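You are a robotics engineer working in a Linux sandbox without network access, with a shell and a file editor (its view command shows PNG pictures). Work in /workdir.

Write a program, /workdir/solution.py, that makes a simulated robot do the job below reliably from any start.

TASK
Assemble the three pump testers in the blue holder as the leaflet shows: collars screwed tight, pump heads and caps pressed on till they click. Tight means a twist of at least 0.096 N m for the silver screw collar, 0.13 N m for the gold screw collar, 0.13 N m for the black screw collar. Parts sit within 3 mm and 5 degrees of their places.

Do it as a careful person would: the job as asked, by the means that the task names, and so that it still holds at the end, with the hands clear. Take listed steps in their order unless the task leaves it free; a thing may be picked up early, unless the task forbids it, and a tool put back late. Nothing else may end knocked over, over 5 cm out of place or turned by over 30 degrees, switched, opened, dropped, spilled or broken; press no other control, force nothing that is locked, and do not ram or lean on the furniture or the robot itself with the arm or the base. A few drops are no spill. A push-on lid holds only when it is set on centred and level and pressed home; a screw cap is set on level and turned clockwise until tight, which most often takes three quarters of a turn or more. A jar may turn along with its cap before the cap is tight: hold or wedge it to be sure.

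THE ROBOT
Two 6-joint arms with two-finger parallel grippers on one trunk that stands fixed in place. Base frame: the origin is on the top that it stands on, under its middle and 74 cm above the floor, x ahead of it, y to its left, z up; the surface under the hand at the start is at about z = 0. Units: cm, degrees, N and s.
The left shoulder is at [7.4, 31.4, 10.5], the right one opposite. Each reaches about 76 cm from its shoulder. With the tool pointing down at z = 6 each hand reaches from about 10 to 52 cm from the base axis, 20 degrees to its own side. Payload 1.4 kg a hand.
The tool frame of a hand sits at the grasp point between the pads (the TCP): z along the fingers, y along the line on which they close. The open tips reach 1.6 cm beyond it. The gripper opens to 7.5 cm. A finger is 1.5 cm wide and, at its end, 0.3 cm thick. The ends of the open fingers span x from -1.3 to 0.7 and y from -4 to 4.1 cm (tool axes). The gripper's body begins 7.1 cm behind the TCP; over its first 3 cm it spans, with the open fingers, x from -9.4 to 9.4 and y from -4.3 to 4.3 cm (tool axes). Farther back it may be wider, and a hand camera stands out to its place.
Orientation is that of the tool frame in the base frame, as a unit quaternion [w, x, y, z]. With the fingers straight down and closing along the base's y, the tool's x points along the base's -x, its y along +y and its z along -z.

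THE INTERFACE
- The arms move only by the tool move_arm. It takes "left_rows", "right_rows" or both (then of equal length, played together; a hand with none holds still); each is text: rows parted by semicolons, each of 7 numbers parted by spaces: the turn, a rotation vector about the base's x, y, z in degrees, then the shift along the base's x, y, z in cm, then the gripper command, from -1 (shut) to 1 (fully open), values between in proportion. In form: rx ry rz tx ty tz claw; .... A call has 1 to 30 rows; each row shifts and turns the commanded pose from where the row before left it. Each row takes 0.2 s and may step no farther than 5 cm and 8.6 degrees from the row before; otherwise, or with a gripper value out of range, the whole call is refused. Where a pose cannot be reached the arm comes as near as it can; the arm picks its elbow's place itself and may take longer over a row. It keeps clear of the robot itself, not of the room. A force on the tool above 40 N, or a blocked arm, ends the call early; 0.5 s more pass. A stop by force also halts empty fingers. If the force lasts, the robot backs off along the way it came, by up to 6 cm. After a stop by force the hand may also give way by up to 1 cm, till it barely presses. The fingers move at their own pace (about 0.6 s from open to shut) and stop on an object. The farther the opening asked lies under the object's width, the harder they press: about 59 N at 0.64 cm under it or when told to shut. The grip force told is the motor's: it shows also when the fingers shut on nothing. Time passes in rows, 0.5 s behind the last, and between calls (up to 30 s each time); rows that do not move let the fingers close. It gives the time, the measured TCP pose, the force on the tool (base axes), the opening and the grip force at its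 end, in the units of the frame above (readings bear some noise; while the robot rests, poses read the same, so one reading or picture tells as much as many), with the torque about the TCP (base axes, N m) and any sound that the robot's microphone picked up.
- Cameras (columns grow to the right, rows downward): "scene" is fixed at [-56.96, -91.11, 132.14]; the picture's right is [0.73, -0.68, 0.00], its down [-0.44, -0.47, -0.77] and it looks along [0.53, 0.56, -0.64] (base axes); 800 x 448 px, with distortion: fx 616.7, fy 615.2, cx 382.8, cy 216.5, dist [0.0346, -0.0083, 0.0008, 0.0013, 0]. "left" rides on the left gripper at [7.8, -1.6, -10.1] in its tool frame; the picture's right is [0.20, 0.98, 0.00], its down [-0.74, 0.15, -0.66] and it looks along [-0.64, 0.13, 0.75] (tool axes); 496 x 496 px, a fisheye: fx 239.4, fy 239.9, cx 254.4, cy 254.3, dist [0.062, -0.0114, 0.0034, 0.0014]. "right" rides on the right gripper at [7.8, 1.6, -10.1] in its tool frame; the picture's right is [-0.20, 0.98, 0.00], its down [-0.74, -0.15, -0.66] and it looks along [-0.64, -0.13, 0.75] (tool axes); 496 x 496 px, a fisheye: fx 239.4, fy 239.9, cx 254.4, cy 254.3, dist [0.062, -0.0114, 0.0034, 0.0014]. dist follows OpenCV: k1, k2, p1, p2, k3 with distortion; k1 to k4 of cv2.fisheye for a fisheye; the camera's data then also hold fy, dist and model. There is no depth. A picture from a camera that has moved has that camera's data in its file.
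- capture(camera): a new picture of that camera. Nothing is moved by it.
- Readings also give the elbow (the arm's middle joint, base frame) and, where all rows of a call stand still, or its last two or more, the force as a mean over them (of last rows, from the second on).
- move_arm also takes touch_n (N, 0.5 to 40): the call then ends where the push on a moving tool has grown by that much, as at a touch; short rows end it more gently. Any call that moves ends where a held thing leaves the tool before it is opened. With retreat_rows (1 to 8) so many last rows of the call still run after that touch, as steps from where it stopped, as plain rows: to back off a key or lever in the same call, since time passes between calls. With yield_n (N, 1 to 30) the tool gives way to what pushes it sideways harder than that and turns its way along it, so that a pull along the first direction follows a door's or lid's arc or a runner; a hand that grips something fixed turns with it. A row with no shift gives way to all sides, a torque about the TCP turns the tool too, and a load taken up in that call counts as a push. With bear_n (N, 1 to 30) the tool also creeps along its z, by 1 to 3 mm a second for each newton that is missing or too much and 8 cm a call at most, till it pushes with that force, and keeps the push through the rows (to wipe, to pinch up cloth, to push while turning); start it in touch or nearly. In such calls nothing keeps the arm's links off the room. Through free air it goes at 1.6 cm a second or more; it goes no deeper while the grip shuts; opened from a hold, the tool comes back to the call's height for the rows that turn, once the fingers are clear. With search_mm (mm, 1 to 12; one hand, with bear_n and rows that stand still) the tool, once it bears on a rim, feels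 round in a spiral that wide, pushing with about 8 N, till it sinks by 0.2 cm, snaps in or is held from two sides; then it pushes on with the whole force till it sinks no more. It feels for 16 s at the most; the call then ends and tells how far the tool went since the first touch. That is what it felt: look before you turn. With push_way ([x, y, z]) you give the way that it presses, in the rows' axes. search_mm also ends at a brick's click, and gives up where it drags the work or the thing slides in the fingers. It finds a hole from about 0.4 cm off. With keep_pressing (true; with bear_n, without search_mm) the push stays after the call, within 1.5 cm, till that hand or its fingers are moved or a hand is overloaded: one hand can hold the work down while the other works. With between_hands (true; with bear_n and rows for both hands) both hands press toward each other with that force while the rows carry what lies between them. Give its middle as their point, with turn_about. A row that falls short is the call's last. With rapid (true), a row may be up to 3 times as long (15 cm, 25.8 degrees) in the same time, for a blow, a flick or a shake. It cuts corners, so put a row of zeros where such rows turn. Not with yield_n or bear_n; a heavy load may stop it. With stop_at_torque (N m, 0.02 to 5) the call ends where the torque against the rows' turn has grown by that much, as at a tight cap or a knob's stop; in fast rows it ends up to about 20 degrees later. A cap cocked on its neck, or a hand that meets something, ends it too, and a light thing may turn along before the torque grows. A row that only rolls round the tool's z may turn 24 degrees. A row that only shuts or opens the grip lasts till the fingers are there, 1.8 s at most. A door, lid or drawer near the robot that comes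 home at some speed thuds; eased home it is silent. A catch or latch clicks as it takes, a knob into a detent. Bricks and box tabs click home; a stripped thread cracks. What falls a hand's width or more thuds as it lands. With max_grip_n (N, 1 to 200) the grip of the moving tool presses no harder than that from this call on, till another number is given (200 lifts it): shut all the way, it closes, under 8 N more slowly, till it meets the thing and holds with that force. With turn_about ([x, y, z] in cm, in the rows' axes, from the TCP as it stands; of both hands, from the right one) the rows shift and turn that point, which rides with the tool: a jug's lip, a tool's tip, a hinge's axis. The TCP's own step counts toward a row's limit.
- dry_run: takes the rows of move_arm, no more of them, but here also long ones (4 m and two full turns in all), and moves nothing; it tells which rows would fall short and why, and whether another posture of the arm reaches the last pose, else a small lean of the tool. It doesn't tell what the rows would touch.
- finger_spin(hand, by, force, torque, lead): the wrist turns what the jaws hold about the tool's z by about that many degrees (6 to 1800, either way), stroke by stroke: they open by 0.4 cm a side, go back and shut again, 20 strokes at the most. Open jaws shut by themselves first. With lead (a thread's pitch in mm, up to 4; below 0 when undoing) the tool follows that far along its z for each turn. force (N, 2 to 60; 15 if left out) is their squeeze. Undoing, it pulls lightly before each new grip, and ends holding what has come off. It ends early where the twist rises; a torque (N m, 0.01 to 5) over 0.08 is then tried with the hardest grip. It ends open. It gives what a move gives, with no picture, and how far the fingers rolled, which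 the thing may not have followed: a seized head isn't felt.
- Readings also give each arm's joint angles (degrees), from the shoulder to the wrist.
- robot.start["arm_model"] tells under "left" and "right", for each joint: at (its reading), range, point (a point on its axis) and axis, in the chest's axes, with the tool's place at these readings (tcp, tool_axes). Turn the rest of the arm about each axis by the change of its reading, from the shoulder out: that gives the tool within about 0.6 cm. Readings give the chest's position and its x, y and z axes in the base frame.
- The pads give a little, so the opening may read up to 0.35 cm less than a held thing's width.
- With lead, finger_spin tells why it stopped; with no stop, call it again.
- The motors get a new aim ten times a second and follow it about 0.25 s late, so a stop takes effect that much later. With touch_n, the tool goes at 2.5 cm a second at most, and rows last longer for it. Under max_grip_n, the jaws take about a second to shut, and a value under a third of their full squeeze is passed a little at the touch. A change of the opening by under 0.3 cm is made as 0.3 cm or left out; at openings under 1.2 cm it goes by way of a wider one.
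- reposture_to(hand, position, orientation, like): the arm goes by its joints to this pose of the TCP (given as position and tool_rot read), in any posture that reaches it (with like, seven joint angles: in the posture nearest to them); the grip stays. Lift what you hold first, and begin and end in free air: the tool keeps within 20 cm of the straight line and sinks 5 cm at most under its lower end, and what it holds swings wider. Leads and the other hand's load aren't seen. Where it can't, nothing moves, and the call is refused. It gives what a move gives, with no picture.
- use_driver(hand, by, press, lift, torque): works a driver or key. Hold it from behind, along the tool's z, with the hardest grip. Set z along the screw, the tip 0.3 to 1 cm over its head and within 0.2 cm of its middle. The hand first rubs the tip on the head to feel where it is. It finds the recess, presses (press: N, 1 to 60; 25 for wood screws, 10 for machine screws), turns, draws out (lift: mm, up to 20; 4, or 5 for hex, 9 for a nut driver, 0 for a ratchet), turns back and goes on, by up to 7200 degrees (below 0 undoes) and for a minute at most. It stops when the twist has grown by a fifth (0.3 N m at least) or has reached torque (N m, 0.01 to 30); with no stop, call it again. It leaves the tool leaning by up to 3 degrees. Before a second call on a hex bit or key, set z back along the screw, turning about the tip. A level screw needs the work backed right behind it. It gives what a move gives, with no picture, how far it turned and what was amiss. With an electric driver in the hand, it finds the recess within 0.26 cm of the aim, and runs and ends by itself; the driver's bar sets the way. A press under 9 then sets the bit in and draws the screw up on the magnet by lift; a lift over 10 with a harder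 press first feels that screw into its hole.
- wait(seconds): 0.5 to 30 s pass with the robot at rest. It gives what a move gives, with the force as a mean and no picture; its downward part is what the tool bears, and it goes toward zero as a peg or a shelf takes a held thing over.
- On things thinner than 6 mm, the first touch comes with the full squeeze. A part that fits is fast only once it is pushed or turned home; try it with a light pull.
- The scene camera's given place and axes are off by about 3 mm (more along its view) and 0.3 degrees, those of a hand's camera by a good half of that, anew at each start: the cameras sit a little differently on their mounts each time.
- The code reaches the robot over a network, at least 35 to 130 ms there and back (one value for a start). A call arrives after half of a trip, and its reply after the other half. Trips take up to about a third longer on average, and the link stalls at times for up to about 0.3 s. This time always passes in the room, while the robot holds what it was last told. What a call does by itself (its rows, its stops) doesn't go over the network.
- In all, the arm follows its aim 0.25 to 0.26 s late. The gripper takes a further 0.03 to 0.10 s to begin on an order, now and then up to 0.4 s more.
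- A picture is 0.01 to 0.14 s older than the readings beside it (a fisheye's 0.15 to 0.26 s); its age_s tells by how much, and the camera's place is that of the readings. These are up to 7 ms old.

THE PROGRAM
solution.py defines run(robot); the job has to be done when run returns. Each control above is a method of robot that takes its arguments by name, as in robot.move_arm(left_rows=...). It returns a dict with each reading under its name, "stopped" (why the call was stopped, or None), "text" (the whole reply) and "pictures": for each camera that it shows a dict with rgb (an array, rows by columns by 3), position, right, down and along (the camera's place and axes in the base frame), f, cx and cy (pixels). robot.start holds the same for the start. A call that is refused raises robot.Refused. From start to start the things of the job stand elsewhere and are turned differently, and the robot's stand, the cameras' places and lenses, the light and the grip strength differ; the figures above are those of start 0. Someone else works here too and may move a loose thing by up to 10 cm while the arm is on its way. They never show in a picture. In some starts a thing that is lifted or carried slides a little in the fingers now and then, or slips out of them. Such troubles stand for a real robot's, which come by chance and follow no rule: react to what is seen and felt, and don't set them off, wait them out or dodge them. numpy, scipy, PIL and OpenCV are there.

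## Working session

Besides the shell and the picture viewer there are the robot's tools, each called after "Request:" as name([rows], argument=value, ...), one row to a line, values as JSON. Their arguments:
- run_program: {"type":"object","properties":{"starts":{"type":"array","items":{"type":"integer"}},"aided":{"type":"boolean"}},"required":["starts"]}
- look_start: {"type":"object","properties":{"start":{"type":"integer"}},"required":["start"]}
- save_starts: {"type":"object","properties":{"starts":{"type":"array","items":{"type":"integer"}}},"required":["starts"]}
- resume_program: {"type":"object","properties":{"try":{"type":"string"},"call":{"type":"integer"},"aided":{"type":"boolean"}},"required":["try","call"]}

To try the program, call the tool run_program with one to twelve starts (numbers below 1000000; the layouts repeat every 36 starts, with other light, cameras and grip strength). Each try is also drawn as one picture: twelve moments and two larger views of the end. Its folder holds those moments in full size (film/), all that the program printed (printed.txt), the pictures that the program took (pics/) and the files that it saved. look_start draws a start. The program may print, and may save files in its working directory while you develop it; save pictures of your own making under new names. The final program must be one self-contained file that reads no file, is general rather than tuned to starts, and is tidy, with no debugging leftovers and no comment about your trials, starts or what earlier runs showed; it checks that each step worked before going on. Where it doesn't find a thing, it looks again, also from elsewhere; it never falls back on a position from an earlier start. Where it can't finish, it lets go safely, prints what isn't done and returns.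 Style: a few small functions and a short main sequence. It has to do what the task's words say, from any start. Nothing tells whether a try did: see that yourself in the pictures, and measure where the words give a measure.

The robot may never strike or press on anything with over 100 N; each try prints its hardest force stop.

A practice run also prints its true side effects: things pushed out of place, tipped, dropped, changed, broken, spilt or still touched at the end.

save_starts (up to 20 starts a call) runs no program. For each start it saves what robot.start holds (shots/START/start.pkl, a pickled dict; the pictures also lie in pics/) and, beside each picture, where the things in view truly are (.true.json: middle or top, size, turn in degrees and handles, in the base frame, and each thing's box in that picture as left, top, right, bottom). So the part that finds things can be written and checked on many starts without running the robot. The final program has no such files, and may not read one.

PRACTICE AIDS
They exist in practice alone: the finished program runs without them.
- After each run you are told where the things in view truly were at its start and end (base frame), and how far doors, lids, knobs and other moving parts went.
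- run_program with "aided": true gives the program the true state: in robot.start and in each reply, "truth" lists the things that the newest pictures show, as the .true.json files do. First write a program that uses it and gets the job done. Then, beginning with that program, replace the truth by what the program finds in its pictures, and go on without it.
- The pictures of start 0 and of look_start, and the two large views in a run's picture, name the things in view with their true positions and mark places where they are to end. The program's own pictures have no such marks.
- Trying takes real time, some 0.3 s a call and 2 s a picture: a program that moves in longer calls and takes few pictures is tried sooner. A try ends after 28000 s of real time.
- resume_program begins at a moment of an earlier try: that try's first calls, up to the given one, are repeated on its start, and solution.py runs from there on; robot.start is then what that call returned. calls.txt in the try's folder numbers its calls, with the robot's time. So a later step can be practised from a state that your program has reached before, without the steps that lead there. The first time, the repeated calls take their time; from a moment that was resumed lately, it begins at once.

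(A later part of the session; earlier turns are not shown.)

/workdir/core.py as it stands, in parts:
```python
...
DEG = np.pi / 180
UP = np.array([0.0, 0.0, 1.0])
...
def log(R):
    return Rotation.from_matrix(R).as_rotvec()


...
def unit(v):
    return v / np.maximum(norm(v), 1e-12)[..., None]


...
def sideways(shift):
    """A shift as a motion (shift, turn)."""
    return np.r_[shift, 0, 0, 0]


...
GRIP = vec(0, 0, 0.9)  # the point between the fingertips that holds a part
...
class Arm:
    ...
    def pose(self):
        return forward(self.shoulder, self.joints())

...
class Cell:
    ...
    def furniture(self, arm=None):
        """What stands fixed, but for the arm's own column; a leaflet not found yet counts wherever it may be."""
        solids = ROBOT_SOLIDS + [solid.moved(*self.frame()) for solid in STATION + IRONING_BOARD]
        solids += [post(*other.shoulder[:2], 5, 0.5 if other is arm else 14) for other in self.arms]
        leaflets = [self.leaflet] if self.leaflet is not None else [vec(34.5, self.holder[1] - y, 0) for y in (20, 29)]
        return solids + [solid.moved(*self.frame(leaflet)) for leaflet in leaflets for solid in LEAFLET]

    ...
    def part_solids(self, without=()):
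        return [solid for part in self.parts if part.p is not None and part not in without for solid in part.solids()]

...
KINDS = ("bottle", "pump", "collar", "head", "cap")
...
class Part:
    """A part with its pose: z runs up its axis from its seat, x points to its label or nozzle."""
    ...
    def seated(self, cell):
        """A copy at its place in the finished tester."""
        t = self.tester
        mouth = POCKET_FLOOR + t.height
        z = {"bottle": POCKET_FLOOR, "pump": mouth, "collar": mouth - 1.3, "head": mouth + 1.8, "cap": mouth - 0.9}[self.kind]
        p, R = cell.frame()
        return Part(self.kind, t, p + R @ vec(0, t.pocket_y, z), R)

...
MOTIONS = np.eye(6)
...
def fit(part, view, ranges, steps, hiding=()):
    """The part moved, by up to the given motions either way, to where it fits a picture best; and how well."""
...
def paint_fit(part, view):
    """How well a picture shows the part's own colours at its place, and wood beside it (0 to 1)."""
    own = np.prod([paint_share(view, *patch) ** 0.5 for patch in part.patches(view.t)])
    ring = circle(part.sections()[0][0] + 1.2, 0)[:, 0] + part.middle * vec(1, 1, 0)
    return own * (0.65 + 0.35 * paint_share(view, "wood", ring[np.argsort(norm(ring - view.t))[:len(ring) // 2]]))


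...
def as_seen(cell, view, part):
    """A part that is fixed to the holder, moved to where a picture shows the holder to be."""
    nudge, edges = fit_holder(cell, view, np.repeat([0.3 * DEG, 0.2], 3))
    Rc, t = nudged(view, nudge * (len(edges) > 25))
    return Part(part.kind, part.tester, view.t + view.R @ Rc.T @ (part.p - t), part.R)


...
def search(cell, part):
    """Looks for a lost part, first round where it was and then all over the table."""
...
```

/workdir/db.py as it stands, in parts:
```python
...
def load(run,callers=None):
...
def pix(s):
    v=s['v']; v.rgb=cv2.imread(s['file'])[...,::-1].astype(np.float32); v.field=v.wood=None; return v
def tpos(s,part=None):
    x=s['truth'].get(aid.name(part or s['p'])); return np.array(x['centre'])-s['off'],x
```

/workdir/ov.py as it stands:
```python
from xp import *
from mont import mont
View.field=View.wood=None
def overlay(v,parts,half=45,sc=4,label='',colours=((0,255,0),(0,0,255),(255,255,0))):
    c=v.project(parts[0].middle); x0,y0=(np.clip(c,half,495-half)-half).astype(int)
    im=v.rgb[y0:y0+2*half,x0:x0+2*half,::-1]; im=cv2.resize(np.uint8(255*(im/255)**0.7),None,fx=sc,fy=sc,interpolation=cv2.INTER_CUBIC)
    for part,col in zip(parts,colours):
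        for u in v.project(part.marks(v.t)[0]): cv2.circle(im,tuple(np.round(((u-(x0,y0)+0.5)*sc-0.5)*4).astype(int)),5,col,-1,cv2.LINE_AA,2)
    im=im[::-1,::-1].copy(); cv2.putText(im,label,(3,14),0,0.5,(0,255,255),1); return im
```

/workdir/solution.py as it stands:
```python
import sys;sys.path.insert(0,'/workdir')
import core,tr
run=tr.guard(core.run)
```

```bash
cd /workdir && ls runs | tail -12; cat runs/025_start19/solution.py; cat runs/025_start19/printed.txt | cut -c1-170 | head -70
```

```text
019_start19
019_start8
020_start20
020_start8
021_start20
022_start19
022_start8
023_start19
023_start8
024_start19
025_start19
026_start8
import sys;sys.path.insert(0,'/workdir')
import core,tr,aid
from core import *
from tr import B
def spiral(step,pitch,radius):
    s=np.arange(step,np.pi*radius**2/pitch,step); r=np.sqrt(s*pitch/np.pi); a=2*np.pi*r/pitch
    return np.c_[r*np.cos(a),r*np.sin(a),0*r]
def main(robot):
    cell=tr.resume('/workdir/runs/023_start19/ck_499.pkl',robot)
    part=[p for p in cell.parts if str(p)=='foundation collar'][0]; bot=[p for p in cell.parts if str(p)=='foundation bottle'][0]
    def truth(arm):
        arm.look(); T=robot.truth; R=arm.pose()[1]; L=np.array([unit(np.cross(UP,R[:,1])),R[:,1],UP])
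        return f"rel {L@(np.array(T[aid.name(part)]['centre'])-T[aid.name(bot)]['centre']-vec(0,0,5.6))} tilt {T[aid.name(part)]['tilt']}"
    _,move=choose(cell,[part]); pick(cell,part,move); arm=move.arm; arm.grip(0,200)
    goal=carry(cell,arm,part.seated(cell)); arm.settle(*arm.bringing(goal,3.2)); arm.settle(*arm.bringing(goal,1.9))
    R=arm.pose()[1]; L=np.array([unit(np.cross(UP,R[:,1])),R[:,1],UP])
    def trial(off,F,step,pitch):
        aim=goal.moved(sideways(vec(*off,0)@L)); arm.settle(*arm.bringing(aim,1.9))
        arm.line(*arm.bringing(aim,1.4),0.25,F,fade=FADE[4:]); S=np.vstack([[0,0,0],spiral(step,pitch,0.7)])@L; hs=[]
        for i in range(0,len(S)-1,12):
            d=L@(part.p-goal.p)-1.4*UP; hs.append('%.2f'%d[2])
            if d[2]<-0.45: break
            arm.stir(S[i+1:i+13]-S[i])
        B(off,F,step,pitch,' '.join(hs),'at',d[:2],truth(arm))
        arm.line(*arm.pose()); d=part.p-goal.p; arm.shift((1.9-d[2])*UP)
        return d*vec(1,1,0)
    goal=goal.moved(sideways(trial((0,0),2.5,0.09,0.16)))
    for F,step,pitch in((2.5,0.09,0.16),(2.5,0.15,0.16),(3.5,0.15,0.12)):
        for off in((0,0),(-0.3,0),(0.3,0),(0,0.3),(-0.25,-0.25),(0.4,0.2)): trial(off,F,step,pitch)
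run=tr.guard(main)
[529 910] (0, 0) 2.5 0.09 0.16 0.08 0.08 0.07 0.08 0.09 -0.13 -0.72 at [ 0.12 -0.03] rel [-0.07 -0.13 -0.9 ] tilt 1
[539 930] (0, 0) 2.5 0.09 0.16 -0.37 -0.54 at [0.16 0.05] rel [ 0.03 -0.1  -0.8 ] tilt 1
[549 951] (-0.3, 0) 2.5 0.09 0.16 -0.37 -0.48 at [-0.29 -0.01] rel [-0.1  -0.02 -0.8 ] tilt 2
[561 978] (0.3, 0) 2.5 0.09 0.16 -0.15 -0.42 -0.39 -0.53 at [ 0.28 -0.  ] rel [ 0.03 -0.09 -0.8 ] tilt 1
[570 995] (0, 0.3) 2.5 0.09 0.16 -0.49 at [0.3  0.16] rel [ 0.    0.01 -0.8 ] tilt 1
[582 1022] (-0.25, -0.25) 2.5 0.09 0.16 -0.23 -0.41 -0.34 -0.46 at [-0.38 -0.14] rel [-0.17 -0.15 -0.8 ] tilt 3
[592 1042] (0.4, 0.2) 2.5 0.09 0.16 -0.28 -0.51 at [0.46 0.16] rel [ 0.12 -0.06 -0.9 ] tilt 2
[602 1063] (0, 0) 2.5 0.15 0.16 -0.40 -0.48 at [ 0.3  -0.02] rel [ 0.15 -0.17 -0.8 ] tilt 2
[613 1087] (-0.3, 0) 2.5 0.15 0.16 -0.38 -0.42 -0.52 at [-0.32 -0.11] rel [-0.17 -0.16 -0.8 ] tilt 3
[624 1110] (0.3, 0) 2.5 0.15 0.16 -0.32 -0.41 -0.48 at [ 0.32 -0.09] rel [ 0.15 -0.17 -0.8 ] tilt 2
[634 1131] (0, 0.3) 2.5 0.15 0.16 -0.35 -0.52 at [0.35 0.14] rel [ 0.03 -0.09 -0.8 ] tilt 1
[646 1158] (-0.25, -0.25) 2.5 0.15 0.16 -0.29 -0.36 -0.44 -0.47 at [-0.25  0.05] rel [-0.19 -0.04 -0.8 ] tilt 2
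[657 1181] (0.4, 0.2) 2.5 0.15 0.16 -0.24 -0.45 -0.51 at [0.55 0.02] rel [ 0.22 -0.04 -0.8 ] tilt 3
[667 1202] (0, 0) 3.5 0.15 0.12 -0.44 -0.65 at [0.3  0.12] rel [ 0.12 -0.06 -0.8 ] tilt 1
[674 1215] (-0.3, 0) 3.5 0.15 0.12 -0.57 at [-0.22 -0.01] rel [-0.17 -0.14 -0.9 ] tilt 2
[683 1233] (0.3, 0) 3.5 0.15 0.12 -0.45 at [0.33 0.05] rel [ 0.15 -0.16 -0.8 ] tilt 2
[692 1250] (0, 0.3) 3.5 0.15 0.12 -0.45 at [0.23 0.09] rel [ 0.03 -0.09 -0.8 ] tilt 1
[701 1268] (-0.25, -0.25) 3.5 0.15 0.12 -0.46 at [-0.2  -0.08] rel [-0.17 -0.15 -0.8 ] tilt 2
[710 1286] (0.4, 0.2) 3.5 0.15 0.12 -0.47 at [0.41 0.08] rel [ 0.12 -0.07 -0.8 ] tilt 2
[712 1290] cpu 2
```

```bash
cd /workdir && grep -h "fit confirm\|DONE\|SLID\|Trying" runs/023_start*/trace.txt | cut -c1-200
```

```text
[107 180]   SLID
[110 183]   SLID
[130 215]   fit confirm cleanser bottle score 0.60 paint 0.62 moved [ 0.    0.   -0.19] rot [0. 0. 0.] T-B [0.07 0.07 0.12] (along -0.07 across -0.07) tilt 0/0
[130 215] DONE cleanser bottle hops 0 time 72 T-B [-0.01 -0.    0.  ] tilt 0/0
[163 279]   fit confirm serum bottle score 0.51 paint 0.45 moved [-0.01  0.05 -0.2 ] rot [0. 0. 0.] T-B [-0.31  0.03  0.21] (along 0.31 across 0.03) tilt 0/0
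[163 279] DONE serum bottle hops 2 time 64 T-B [-0.09  0.1   0.  ] tilt 0/0
[179 312]   SLID
[199 345]   fit confirm foundation bottle score 0.52 paint 0.27 moved [ 0.11 -0.02 -0.23] rot [0. 0. 0.] T-B [-0.04  0.08  0.17] (along -0.08 across 0.04) tilt 0/0
[199 345] DONE foundation bottle hops 0 time 66 T-B [0. 0. 0.] tilt 0/0
[233 402]   fit confirm serum pump score 0.43 paint 0.17 moved [ 0.    0.   -0.14] rot [0. 0. 0.] T-B [-0.12 -0.05  0.09] (along 0.05 across -0.12) tilt 0/0
[233 402] DONE serum pump hops 0 time 58 T-B [ 0.01 -0.1  -0.05] tilt 0/0
[270 466]   fit confirm foundation pump score 0.40 paint 0.37 moved [ 0.04  0.01 -0.28] rot [0. 0. 0.] T-B [-0.22 -0.09  0.13] (along -0.09 across -0.22) tilt 0/0
[270 466] DONE foundation pump hops 0 time 64 T-B [-0.1   0.   -0.05] tilt 0/0
[303 521]   fit confirm cleanser pump score 0.37 paint 0.47 moved [ 0.07  0.03 -0.32] rot [0. 0. 0.] T-B [-0.33  0.08  0.22] (along 0.16 across -0.30) tilt 0/0
[303 521] DONE cleanser pump hops 0 time 55 T-B [-0.11  0.1  -0.05] tilt 0/0
[401 677]   fit confirm serum collar score 0.42 paint 0.60 moved [ 0.01  0.02 -0.1 ] rot [0. 0. 0.] T-B [-0.07  0.05  0.11] (along 0.08 across 0.01) tilt 0/0
[401 677] DONE serum collar hops 0 time 156 T-B [0.01 0.   0.  ] tilt 0/0
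[499 844]   fit confirm cleanser collar score 0.57 paint 0.50 moved [ 0.02 -0.04 -0.11] rot [0. 0. 0.] T-B [-0.13 -0.05  0.13] (along 0.14 across -0.00) tilt 0/0
[499 844] DONE cleanser collar hops 0 time 167 T-B [-0.01 -0.    0.  ] tilt 0/0
[619 1079] Trying again: the foundation collar does not go in.
[729 1264]   fit confirm foundation collar score 0.48 paint 0.35 moved [ 0.1   0.01 -0.24] rot [0. 0. 0.] T-B [-0.1  -0.06  0.08] (along -0.07 across -0.09) tilt 0/0
[729 1264] DONE foundation collar hops 0 time 164 T-B [0. 0. 0.] tilt 0/0
[763 1314]   fit confirm serum head score 0.63 paint 0.44 moved [ 0.06 -0.   -0.17] rot [0. 0. 0.] T-B [-0.1  -0.01 -0.  ] (along -0.04 across -0.10) tilt 0/0
[763 1314] DONE serum head hops 0 time 50 T-B [-0.09  0.    0.  ] tilt 0/0
[797 1366]   fit confirm foundation head score 0.41 paint 0.59 moved [ 0.    0.06 -0.18] rot [0. 0. 0.] T-B [-0.15 -0.05  0.21] (along 0.13 across -0.09) tilt 0/0
[797 1366] DONE foundation head hops 0 time 52 T-B [0. 0. 0.] tilt 0/0
[839 1433]   fit confirm cleanser head score 0.45 paint 0.63 moved [ 0.    0.06 -0.1 ] rot [0. 0. 0.] T-B [-0.1  -0.07  0.13] (along 0.08 across -0.10) tilt 0/0
[839 1433] DONE cleanser head hops 1 time 67 T-B [-0.01 -0.    0.  ] tilt 0/0
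[883 1511]   fit confirm cleanser cap score 0.32 paint 0.54 moved [-0.04  0.18 -0.14] rot [0. 0. 0.] T-B [-0.07 -0.18  0.14] (along 0.12 across -0.15) tilt 0/0
[883 1511] DONE cleanser cap hops 1 time 78 T-B [-0.11 -0.    0.  ] tilt 0/0
[903 1549]   SLID
[921 1575]   fit confirm serum cap score 0.58 paint 0.39 moved [ 0.18 -0.24 -0.35] rot [0. 0. 0.] T-B [-0.17  0.14  0.35] (along -0.08 across -0.20) tilt 0/0
[921 1575] DONE serum cap hops 0 time 64 T-B [ 0.01 -0.1   0.  ] tilt 0/0
[959 1636]   fit confirm foundation cap score 0.31 paint 0.56 moved [ 0.04  0.3  -0.13] rot [0. 0. 0.] T-B [-0.18 -0.03 -0.  ] (along 0.16 across -0.08) tilt 0/0
[959 1636] DONE foundation cap hops 0 time 61 T-B [0.  0.1 0. ] tilt 0/0
[123 212]   fit confirm serum bottle score 0.51 paint 0.52 moved [ 0.08 -0.01 -0.28] rot [0. 0. 0.] T-B [ 0.04 -0.2   0.36] (along 0.20 across -0.05) tilt 0/0
[123 212] DONE serum bottle hops 0 time 67 T-B [-0.01 -0.1   0.  ] tilt 0/0
[150 254]   fit confirm foundation bottle score 0.49 paint 0.27 moved [-0.   -0.01 -0.09] rot [0. 0. 0.] T-B [-0.1   0.02  0.23] (along 0.10 across 0.02) tilt 0/0
[150 254] DONE foundation bottle hops 0 time 43 T-B [0. 0. 0.] tilt 0/0
[178 304]   fit confirm cleanser bottle score 0.55 paint 0.42 moved [-0.   -0.02 -0.05] rot [0. 0. 0.] T-B [-0.12  0.04  0.19] (along 0.12 across 0.04) tilt 0/0
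[178 304] DONE cleanser bottle hops 0 time 49 T-B [ 0.01 -0.    0.  ] tilt 0/0
[214 365]   fit confirm serum pump score 0.40 paint 0.09 moved [ 0.    0.01 -0.14] rot [0. 0. 0.] T-B [-0.03 -0.03  0.17] (along 0.01 across -0.05) tilt 0/0
[214 365] DONE serum pump hops 0 time 62 T-B [-0.01  0.   -0.05] tilt 0/0
[250 427]   fit confirm foundation pump score 0.41 paint 0.42 moved [0.07 0.03 0.07] rot [0. 0. 0.] T-B [-0.16 -0.11 -0.16] (along -0.07 across -0.18) tilt 0/0
[250 427] DONE foundation pump hops 0 time 62 T-B [-0.1   0.   -0.05] tilt 0/0
[288 495]   fit confirm cleanser pump score 0.39 paint 0.48 moved [ 0.09  0.08 -0.04] rot [0. 0. 0.] T-B [-0.18 -0.05 -0.01] (along 0.05 across -0.18) tilt 0/0
[288 495] DONE cleanser pump hops 0 time 68 T-B [-0.09 -0.   -0.05] tilt 0/0
[401 698]   fit confirm serum collar score 0.47 paint 0.50 moved [ 0.03 -0.02 -0.12] rot [0. 0. 0.] T-B [ 0.03 -0.04  0.2 ] (along 0.02 across -0.05) tilt 0/0
[401 698] DONE serum collar hops 1 time 203 T-B [-0.01  0.    0.  ] tilt 0/0
[507 881]   fit confirm cleanser collar score 0.58 paint 0.54 moved [ 0.06  0.02 -0.42] rot [0. 0. 0.] T-B [ 0.08 -0.06  0.23] (along 0.09 across -0.04) tilt 0/0
[507 881] DONE cleanser collar hops 0 time 183 T-B [ 0.01 -0.    0.  ] tilt 0/0
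[565 992]   SLID
[565 992] Trying again: the foundation collar has tilted in the fingers.
[685 1224]   SLID
[685 1224] Trying again: the foundation collar has tilted in the fingers.
[825 1459]   fit confirm foundation collar score 0.47 paint 0.52 moved [ 0.09 -0.01 -0.35] rot [0. 0. 0.] T-B [ 0.   -0.1   0.33] (along 0.10 across 0.00) tilt 0/0
[825 1459] DONE foundation collar hops 2 time 214 T-B [0. 0. 0.] tilt 0/0
[863 1526]   fit confirm cleanser head score 0.55 paint 0.35 moved [ 0.22  0.04 -0.28] rot [0. 0. 0.] T-B [-0.27 -0.04  0.03] (along -0.04 across -0.27) tilt 0/0
[863 1526] DONE cleanser head hops 0 time 67 T-B [0.01 0.1  0.  ] tilt 0/0
[894 1584]   SLID
[894 1584] Trying again: the foundation head has tilted in the fingers.
[950 1677]   fit confirm foundation head score 0.43 paint 0.61 moved [-0.01 -0.01 -0.33] rot [0. 0. 0.] T-B [-0.15  0.01  0.42] (along 0.15 across -0.03) tilt 0/0
[950 1677] DONE foundation head hops 1 time 73 T-B [-0.1  0.   0. ] tilt 0/0
[958 1692] Trying again: the fingers are held up on their way to the serum head.
[968 1705] Trying again: the fingers are held up on their way to the serum head.
[978 1719] Trying again: the fingers are held up on their way to the serum head.
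[988 1732] Trying again: the fingers are held up on their way to the serum head.
```

```bash
cd /workdir && python3 - <<'E'
import re,glob
for f in sorted(glob.glob('runs/02[0-3]_start*/trace.txt')):
    cur=None
    for l in open(f):
        if 'PICK' in l and 'collar' in l: cur=l.split()[3:6]; seq=[]; last=0; tot=0
        m=re.search(r'orbit (-?\d+) lag (\S+) Mz (\S+).*w ([\d.]+)',l)
        if m and cur:
            a=int(m[1])
            if a<last: tot+=last-a; seq.append(f'{tot}:{float(m[2])*100:.0f}/{float(m[3])*100:.0f}')
            else: seq.append(f'|{a}|')
            last=a
        if 'DONE' in l and 'collar' in l: print(f[5:16],*cur,' '.join(seq[:6]),'...',' '.join(seq[-22:]),'\n'); cur=None
E
grep -i -h "collar" runs/023_start19/printed.txt | head; ls runs/023_start19 | head -40 | tr '\n' ' '
```

```text
023_start19 serum collar left 20:18/5 40:19/7 60:16/12 80:14/15 100:12/9 120:10/12 ... 495:12/7 515:11/9 535:10/3 555:9/15 575:10/5 595:13/11 615:16/5 635:15/3 640:18/8 |35| 660:6/-2 680:7/1 700:7/8 720:10/11 740:35/29 744:27/28 748:27/23 752:24/18 756:22/15 760:13/14 764:17/13 768:28/27 

023_start19 cleanser collar left 20:13/6 40:9/8 60:11/5 65:11/6 |155| 85:9/0 ... 505:18/10 |155| 525:9/3 545:11/1 565:8/9 585:10/5 605:7/8 625:10/6 645:14/11 665:9/7 685:9/9 705:10/4 725:20/11 |155| 745:35/34 749:38/22 753:31/29 757:30/19 761:22/15 765:14/15 769:13/8 773:32/34 

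023_start19 foundation collar left 20:16/7 40:12/8 60:8/14 80:16/10 100:8/13 120:11/11 ... 515:6/9 535:5/12 555:10/8 575:9/7 595:15/7 615:15/5 |45| 635:10/5 655:9/10 675:13/1 695:11/8 715:14/11 735:18/8 755:33/28 759:28/26 763:19/18 767:19/12 771:14/8 775:29/16 779:35/29 783:37/29 787:38/29 

023_start8/ serum collar right 20:9/7 40:8/10 60:13/13 80:9/9 100:10/9 120:14/6 ... 450:11/10 470:10/10 490:6/6 495:7/2 |60| 515:11/3 535:7/7 555:8/11 575:11/7 595:15/11 615:10/7 635:11/6 655:11/3 675:13/9 680:12/3 |60| 700:11/1 720:14/5 740:22/17 760:32/27 764:32/42 768:26/29 

023_start8/ cleanser collar right 20:10/8 40:5/8 60:8/7 |165| 80:16/5 100:13/4 ... 445:6/12 465:5/10 485:7/3 505:10/10 510:15/7 |165| 530:11/0 550:10/7 570:8/4 590:5/7 610:5/10 630:7/4 650:4/8 670:-1/12 690:0/6 710:-1/6 730:3/5 735:15/14 |165| 755:32/33 759:43/31 763:40/32 

023_start8/ foundation collar right 20:7/5 40:9/7 60:9/6 80:16/7 |145| 100:14/9 ... 610:4/10 630:4/8 650:7/12 670:7/7 690:-1/10 710:3/13 730:2/11 750:1/9 755:17/22 |145| 775:28/23 779:34/23 783:27/25 787:24/18 791:20/18 795:16/13 799:13/12 803:32/23 807:41/34 811:37/34 815:37/26 819:33/31 

[619 1079] Trying again: the foundation collar does not go in.
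calls.txt ck_130.pkl ck_163.pkl ck_199.pkl ck_233.pkl ck_270.pkl ck_303.pkl ck_401.pkl ck_499.pkl ck_632.pkl ck_729.pkl ck_763.pkl ck_797.pkl ck_839.pkl ck_883.pkl ck_921.pkl ck_95.pkl film film.png log.pkl pics printed.txt shots.pkl solution.py trace.txt 
```

```bash
cd /workdir && cat db.py; cat > m2.py <<'E'
from db import *
import core,glob
res={}
for run in ('020_start20','020_start8','021_start20','022_start19','022_start8','023_start19','023_start8'):
  try: S=load(run,('seat',))
  except Exception as e: print(run,e); continue
  for s in S:
    cell=s['cell']; part=s['p']; v=pix(s)
    def sc(part):
        ranges = [1.0 * MOTIONS[2], sideways(0.2 * v.R[:, 0])]
        base=as_seen(cell, v, part)
        seen, score = fit(base, v, ranges, (21, 5), cell.furniture() + cell.part_solids([part]))
        return score,paint_fit(seen,v),(seen.p-base.p)[2]
    res.setdefault((part.kind,'yes'),[]).append(sc(part))
    if part.kind!='cap':
        nxt=Part(KINDS[KINDS.index(part.kind)+1],part.tester).seated(cell); res.setdefault((nxt.kind,'no'),[]).append(sc(nxt))
for k in sorted(res): print(k,' '.join('%.2f/%.2f/%.1f'%x for x in res[k]))
E
python3 m2.py
```

```text
"""load the recorded shots of a traced run"""
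import pickle,cv2,glob
from ov import *
import tr as _tr
import importlib,core
def load(run,callers=None):
    out=[]
    files=sorted((f for f in glob.glob(f'runs/{run}/pics/*.png') if '/000_' not in f),key=lambda f:int(f.split('/')[-1].split('_')[0]))
    S=pickle.load(open(f'runs/{run}/shots.pkl','rb')); files=files[len(files)-len(S):]
    for s,f in zip(S,files):
        assert f.endswith(s['arm']+'.png'); f=[f]
        if callers and s['caller'] not in callers: continue
        s['cell']=cell=_tr.unlight(s['cell']); v=View.__new__(View); v.__dict__.update(s['view']); del v.n
        v.arm=cell.arms[s['arm']=='right']; s['file']=f[0]; s['v']=v; s['run']=run
        s['p']=cell.parts[s['part']] if s['part'] is not None else None
        out.append(s)
    return out
def pix(s):
    v=s['v']; v.rgb=cv2.imread(s['file'])[...,::-1].astype(np.float32); v.field=v.wood=None; return v
def tpos(s,part=None):
    x=s['truth'].get(aid.name(part or s['p'])); return np.array(x['centre'])-s['off'],x
020_start20 [Errno 2] No such file or directory: 'runs/020_start20/shots.pkl'
020_start8 [Errno 2] No such file or directory: 'runs/020_start8/shots.pkl'
021_start20 [Errno 2] No such file or directory: 'runs/021_start20/shots.pkl'
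('bottle', 'yes') 0.60/0.62/-0.2 0.51/0.45/-0.2 0.52/0.27/-0.2 0.51/0.52/-0.3 0.49/0.27/-0.1 0.55/0.42/-0.0
('cap', 'no') 0.23/0.44/0.0 0.13/0.00/-1.1 0.19/0.13/-0.3 0.20/0.19/-0.4 0.14/0.09/-0.5
('cap', 'yes') 0.32/0.54/-0.1 0.58/0.39/-0.3 0.31/0.56/-0.1
('collar', 'no') 0.12/0.17/-0.7 0.33/0.01/-0.6 0.26/0.09/-0.3 0.13/0.15/-0.8 0.26/0.11/-0.1 0.05/0.03/-1.1
('collar', 'yes') 0.42/0.60/-0.1 0.57/0.50/-0.1 0.48/0.35/-0.2 0.47/0.50/-0.1 0.58/0.54/-0.4 0.47/0.52/-0.4
('head', 'no') 0.08/0.54/0.1 0.05/0.01/0.6 0.13/0.00/1.1 0.14/0.29/0.0 0.18/0.02/0.1 0.34/0.00/1.1
('head', 'yes') 0.63/0.44/-0.2 0.41/0.59/-0.2 0.45/0.63/-0.1 0.55/0.35/-0.3 0.43/0.61/-0.3
('pump', 'no') 0.16/0.01/-0.0 0.04/0.10/-0.3 0.14/0.01/-0.2 0.04/0.04/-0.3 0.15/0.01/0.1 0.04/0.01/-0.4
('pump', 'yes') 0.43/0.17/-0.1 0.40/0.37/-0.3 0.37/0.47/-0.3 0.40/0.09/-0.1 0.41/0.42/0.1 0.39/0.48/-0.0
```

```bash
cd /workdir && cat > m3.py <<'E'
from db import *
import core,glob,sys
for run in sys.argv[1:]:
  for s in load(run,('carry','feel_in','back_off')):
    cell=s['cell']; view=pix(s); arm=view.arm; part=arm.part
    if part is None: continue
    T,x=tpos(s,part); p,R=arm.pose(); L=np.array([unit(np.cross(UP,R[:,1])),R[:,1],UP])
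    hiding = cell.part_solids([part])
    swing = np.r_[np.cross(R[:, 1], part.middle - p - R @ GRIP), R[:, 1]]
    slide = 2.5 if part.kind == "bottle" else 1.2
    near = fit(part, view, [sideways(0.08 * R[:, 1]), 0.15 * MOTIONS[2], 1.5 * DEG * swing], (3, 5, 3), hiding)[1]
    seen, score = fit(part, view, [slide * MOTIONS[2], 24 * DEG * swing], (41, 25), hiding)
    tl=lambda q:np.degrees(np.arccos(np.clip(q.R[2,2],-1,1)))
    slid=score>=1.15*near+0.03
    if slid or x['tilt']-tl(part)>3 or abs((T-part.middle)[2])>0.35 or score>1.08*near: print(run[4:],s['n'],s['caller'][:4],part,'near %.2f best %.2f'%(near,score),'SLID' if slid else '    ','fit',L@(seen.middle-part.middle),'%.0f'%(log(seen.R@part.R.T)@R[:,1]/DEG),'truth',L@(T-part.middle),x['tilt'],'belief tilt %.0f'%tl(part),'old' if x['n']<s['n'] else '')
E
python3 m3.py 023_start19 023_start8
```

```text
start19 107 carr cleanser bottle near 0.18 best 0.31 SLID fit [ 0.26  0.01 -2.  ] 8 truth [ 0.53 -0.02 -2.42] 2 belief tilt 0 
start19 110 carr cleanser bottle near 0.28 best 0.38 SLID fit [-0.26 -0.02 -1.13] -4 truth [ 0.2   0.2  -0.51] 4 belief tilt 2 
start19 113 carr cleanser bottle near 0.45 best 0.43      fit [ 0.53  0.   -0.02] 6 truth [0.51 0.03 0.63] 3 belief tilt 1 
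start19 117 feel cleanser bottle near 0.43 best 0.44      fit [0.18 0.   0.01] 2 truth [0.36 0.12 0.65] 2 belief tilt 0 
start19 124 feel cleanser bottle near 0.43 best 0.37      fit [ 0.13 -0.    0.02] 2 truth [0.42 0.08 0.7 ] 3 belief tilt 1 
start19 179 carr foundation bottle near 0.37 best 0.48 SLID fit [-0.02 -0.   -0.6 ] -1 truth [ 0.04 -0.15 -0.49] 2 belief tilt 1 
start19 534 feel foundation collar near 0.49 best 0.50      fit [0.1  0.   0.02] 8 truth [ 0.03 -0.26  0.06] 6 belief tilt 1 
start19 545 feel foundation collar near 0.42 best 0.47      fit [0.13 0.   0.04] 10 truth [ 0.11 -0.2   0.13] 7 belief tilt 2 
start19 564 feel foundation collar near 0.42 best 0.47      fit [0.14 0.   0.07] 10 truth [-0.02 -0.22  0.11] 7 belief tilt 1 
start19 577 feel foundation collar near 0.46 best 0.47      fit [0.13 0.   0.07] 10 truth [ 0.04 -0.21  0.19] 6 belief tilt 2 
start19 592 feel foundation collar near 0.46 best 0.47      fit [0.13 0.   0.07] 10 truth [-0.   -0.35  0.14] 6 belief tilt 2 
start19 604 feel foundation collar near 0.45 best 0.44      fit [0.12 0.   0.07] 9 truth [-0.06 -0.33  0.19] 5 belief tilt 2 
start19 618 feel foundation collar near 0.46 best 0.50      fit [0.12 0.   0.06] 9 truth [-0.04 -0.26  0.19] 5 belief tilt 1 
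start19 623 back foundation collar near 0.45 best 0.53      fit [0.12 0.   0.07] 9 truth [-0.05 -0.3   0.1 ] 6 belief tilt 1 
start19 626 carr foundation collar near 0.55 best 0.57      fit [ 0.1   0.   -0.02] 9 truth [-0.07 -0.4  -0.14] 7 belief tilt 0 
start19 814 feel cleanser head near 0.34 best 0.39      fit [-0.12 -0.   -0.21] -23 truth [ 0.34 -0.13  0.26] 0 belief tilt 0 
start19 825 feel cleanser head near 0.20 best 0.24      fit [ 0.05  0.   -0.07] 9 truth [ 0.37 -0.14  0.19] 1 belief tilt 0 
start19 896 carr serum cap near 0.32 best 0.37      fit [-0.01 -0.01 -0.69] -0 truth [-0.24 -0.21 -0.02] 2 belief tilt 1 
start19 899 feel serum cap near 0.32 best 0.38      fit [ 0.01 -0.   -0.61] 0 truth [-0.18 -0.33 -0.06] 1 belief tilt 0 
start19 903 feel serum cap near 0.32 best 0.40 SLID fit [ 0.01  0.   -0.56] 0 truth [-0.11 -0.38  0.02] 1 belief tilt 0 
start19 906 feel serum cap near 0.40 best 0.40      fit [ 0.03  0.   -0.01] 1 truth [-0.11 -0.42  0.49] 0 belief tilt 0 
start19 910 feel serum cap near 0.43 best 0.44      fit [-0.01 -0.   -0.04] -0 truth [-0.17 -0.4   0.56] 1 belief tilt 1 
start8 172 feel cleanser bottle near 0.52 best 0.52      fit [0.06 0.   0.02] 2 truth [ 0.36 -0.13  0.39] 0 belief tilt 0 
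start8 302 carr serum collar near 0.40 best 0.41      fit [ 0.07 -0.    0.12] 6 truth [0.08 0.01 0.39] 1 belief tilt 1 
start8 306 feel serum collar near 0.43 best 0.39      fit [0.08 0.   0.24] 6 truth [0.03 0.11 0.35] 1 belief tilt 0 
start8 311 feel serum collar near 0.46 best 0.47      fit [ 0.08 -0.    0.09] 7 truth [ 0.15 -0.03  0.38] 1 belief tilt 0 
start8 314 feel serum collar near 0.42 best 0.42      fit [-0.   -0.    0.22] -0 truth [ 0.08 -0.03  0.46] 1 belief tilt 1 
start8 327 feel serum collar near 0.46 best 0.40      fit [ 0.01 -0.   -0.  ] 1 truth [ 0.14 -0.03  0.37] 1 belief tilt 0 
start8 414 carr cleanser collar near 0.57 best 0.59      fit [0.06 0.   0.03] 5 truth [0.43 0.04 0.38] 1 belief tilt 1 
start8 427 feel cleanser collar near 0.57 best 0.57      fit [ 0.01 -0.   -0.07] 1 truth [0.34 0.   0.37] 1 belief tilt 0 
start8 548 feel foundation collar near 0.37 best 0.43      fit [ 0.09 -0.    0.1 ] 8 truth [-0.1   0.03 -0.01] 10 belief tilt 2 
start8 565 feel foundation collar near 0.37 best 0.46 SLID fit [0.12 0.   0.07] 11 truth [-0.08 -0.   -0.  ] 13 belief tilt 1 
start8 614 feel foundation collar near 0.47 best 0.50      fit [0.1  0.   0.03] 9 truth [-0.05 -0.14  0.08] 7 belief tilt 1 
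start8 631 feel foundation collar near 0.45 best 0.53      fit [0.11 0.   0.06] 9 truth [-0.04 -0.03  0.07] 9 belief tilt 1 
start8 650 feel foundation collar near 0.46 best 0.51      fit [0.11 0.   0.06] 9 truth [-0.08 -0.07  0.13] 9 belief tilt 1 
start8 667 feel foundation collar near 0.45 best 0.53      fit [0.12 0.   0.03] 11 truth [-0.04 -0.15  0.08] 9 belief tilt 2 
start8 685 feel foundation collar near 0.45 best 0.57 SLID fit [0.11 0.   0.03] 10 truth [-0.04 -0.1   0.13] 9 belief tilt 2 
start8 849 feel cleanser head near 0.37 best 0.41      fit [ 0.01 -0.   -0.01] 2 truth [-0.1  -0.1  -0.01] 1 belief tilt 0 
start8 894 feel foundation head near 0.16 best 0.23 SLID fit [0.11 0.   0.27] 23 truth [ 0.07 -0.31  0.24] 1 belief tilt 1 
start8 901 carr foundation head near 0.37 best 0.36      fit [-0.01  0.   -0.03] -23 truth [-0.19 -0.08 -0.28] 23 belief tilt 1 
start8 922 carr foundation head near 0.40 best 0.45      fit [0.03 0.   0.03] 5 truth [ 0.18 -0.02  0.35] 2 belief tilt 1 
start8 926 feel foundation head near 0.41 best 0.41      fit [0.02 0.   0.06] 4 truth [ 0.3  -0.06  0.35] 1 belief tilt 0 
```

```bash
cd /workdir && grep -h "PICK\|HOLD" runs/023_start19/trace.txt | cut -c1-190 | head -12; sed -n '/^\[10[3-9] /p;/^\[17[5-9] /p' runs/023_start19/trace.txt | cut -c1-190; python3 - <<'E'
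import pickle
L=pickle.load(open('runs/023_start19/log.pkl','rb'))
for x in L:
    if 98<=x['n']<=108:
        t=x['r'].get('truth'); t=t['things'] if isinstance(t,dict) else t
        print(x['n'],x['name'],[(a['centre'],a['tilt']) for a in t or [] if a['name']=='cleanser tester bottle'],x['r'].get('right_position'),x['r'].get('right_width'),x['r'].get('left_position'),x['r'].get('left_width'))
E
```

```text
[95 143] PICK cleanser bottle right at [ 30.25 -15.61   5.3 ] grasp 0 pitch 15 spin 270 score 0.99  T-B [ 0.02 -0.05  0.  ] tilt 0/0
[103 174]   HOLD cleanser bottle held [1.72 0.06 7.96] T-B [-0.07 -0.02 -0.06] (along 0.07 across 0.01) tilt 1/0
[130 215] PICK serum bottle left at [ 20.5  -17.86   4.1 ] grasp 0 pitch 20 spin 180 score 0.94  T-B [-0.23  0.    0.  ] tilt 0/0
[140 239]   HOLD serum bottle held [ 1.69 -0.    5.49] T-B [-0.41  0.02 -0.11] (along 0.20 across -0.36) tilt 0/0
[163 279] PICK foundation bottle right at [ 33.25 -39.36   4.6 ] grasp 0 pitch 25 spin 270 score 0.87  T-B [-0.08 -0.2   0.  ] tilt 0/0
[175 304]   HOLD foundation bottle held [2.51 0.14 6.35] T-B [-0.36 -0.11  0.03] (along 0.35 across 0.15) tilt 0/0
[199 345] PICK serum pump left at [37.24 38.15  8.45] grasp 0 pitch 30 spin 0 score 1.00  T-B [ 0.03 -0.01  0.05] tilt 0/0
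[208 364]   HOLD serum pump held [0.63 0.   1.8 ] T-B [ 0.15  0.   -0.12] (along -0.15 across -0.00) tilt 1/0
[233 402] PICK foundation pump left at [37.23 50.15  7.95] grasp 0 pitch 30 spin 0 score 1.00  T-B [ 0.04 -0.01  0.05] tilt 0/0
[242 418]   HOLD foundation pump held [ 0.59 -0.    1.94] T-B [ 0.18 -0.15 -0.06] (along -0.18 across -0.15) tilt 0/0
[270 466] PICK cleanser pump left at [37.23 44.15  7.25] grasp 0 pitch 30 spin 0 score 1.00  T-B [ 0.03 -0.01  0.05] tilt 0/0
[278 480]   HOLD cleanser pump held [ 0.69 -0.12  1.91] T-B [ 0.07 -0.05 -0.07] (along -0.07 across -0.05) tilt 2/0
[103 174] look measure_hold right
[103 174]   fit measure_hold cleanser bottle score 0.51 paint 0.90 moved [ 0.15  0.13 -0.  ] rot [0. 0. 0.] T-B [-0.22 -0.08  0.  ] (along 0.23 across 0.01) tilt 1/0
[103 174]   HOLD cleanser bottle held [1.72 0.06 7.96] T-B [-0.07 -0.02 -0.06] (along 0.07 across 0.01) tilt 1/0
[104 176]    line shift [ 30.03 -15.73  13.2 ] f 0 miss [0.37 0.09 0.61] rot [ 0.27 -0.98 -0.15] F [-1.6 -0.6 -4.3] w 4.14 
[105 179]    travel right [30.94  4.28 13.74] miss [-0.28  0.17 -0.02] q [ 53.1   33.1   57.31  77.61  82.9  -33.  ]
[107 180] look carry right
[107 180]   fit check_hold cleanser bottle score 0.18 paint 0.05 moved [-0.07 -0.03 -0.16] rot [-0.98  0.01 -0.  ] T-B [ 0.09 -0.5  -2.26] (along 0.50 across -0.09) tilt 2/1
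[107 180]   fit check_hold cleanser bottle score 0.31 paint 0.60 moved [-0.   -0.26 -2.  ] rot [-7.53  0.1  -0.02] T-B [ 0.03 -0.27 -0.42] (along 0.27 across -0.03) tilt 2/8
[107 180]   SLID
[108 182]    travel right [30.94  3.92 15.68] miss [0.41 0.4  1.19] q [ 51.61  27.87  64.08  72.7   78.2  -34.  ]
[175 304] look measure_hold right
[175 304]   fit measure_hold foundation bottle score 0.37 paint 0.76 moved [-0.14  0.06  0.  ] rot [0. 0. 0.] T-B [-0.31 -0.06 -0.  ] (along 0.28 across 0.15) tilt 0/0
[175 304]   HOLD foundation bottle held [2.51 0.14 6.35] T-B [-0.36 -0.11  0.03] (along 0.35 across 0.15) tilt 0/0
[176 306]    line shift [ 33.12 -39.7   11.78] f 0 miss [ 0.06 -0.09  0.22] rot [-0.4  -0.74 -0.17] F [ 1.7 -0.5 -1.3] w 3.5 
[177 311]    travel right [31.01 12.75 12.41] miss [0.26 0.33 0.11] q [ 57.6   42.81  45.71  70.71  79.   -27.  ]
[179 312] look carry right
[179 312]   fit check_hold foundation bottle score 0.37 paint 0.36 moved [ 0.03 -0.06 -0.21] rot [-2.41  0.04  0.  ] T-B [ 0.12  0.02 -0.28] (along -0.02 across -0.12) tilt 2/3
[179 312]   fit check_hold foundation bottle score 0.48 paint 0.38 moved [ 0.    0.02 -0.6 ] rot [ 0.75 -0.01 -0.  ] T-B [ 0.15 -0.06  0.11] (along 0.05 across -0.15) tilt 2/0
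[179 312]   SLID
98 capture [([31.0, -15.8, 5.3], 0)] None None None None
99 move_arm [([31.0, -15.8, 5.3], 0)] [30.46, -15.94, 13.36] 5.39 [19.05, 48.39, 22.22] 7.5
100 move_arm [([31.0, -15.8, 5.3], 0)] [30.5, -15.98, 8.3] 5.39 [19.05, 48.39, 22.22] 7.5
101 move_arm [([31.0, -15.7, 5.3], 1)] [30.51, -16.01, 8.3] 4.2 [19.05, 48.4, 22.22] 7.5
102 wait [([31.0, -15.7, 5.3], 1)] [30.51, -16.01, 8.3] 4.2 [19.05, 48.4, 22.22] 7.5
103 capture [([31.0, -15.7, 5.3], 1)] None None None None
104 move_arm [([30.1, -16.0, 7.3], 1)] [30.26, -16.08, 12.71] 4.14 [19.05, 48.4, 22.22] 7.5
105 move_arm [([31.9, 3.8, 8.5], 2)] [31.7, 3.69, 14.01] 4.14 [19.05, 48.4, 22.22] 7.5
106 wait [([31.9, 3.8, 8.5], 2)] [31.7, 3.7, 14.01] 4.14 [19.05, 48.4, 22.22] 7.5
107 capture [([31.9, 3.8, 8.5], 2)] None None None None
108 move_arm [([31.1, 4.2, 9.2], 4)] [31.25, 3.47, 14.72] 4.14 [19.05, 48.4, 22.23] 7.5
```

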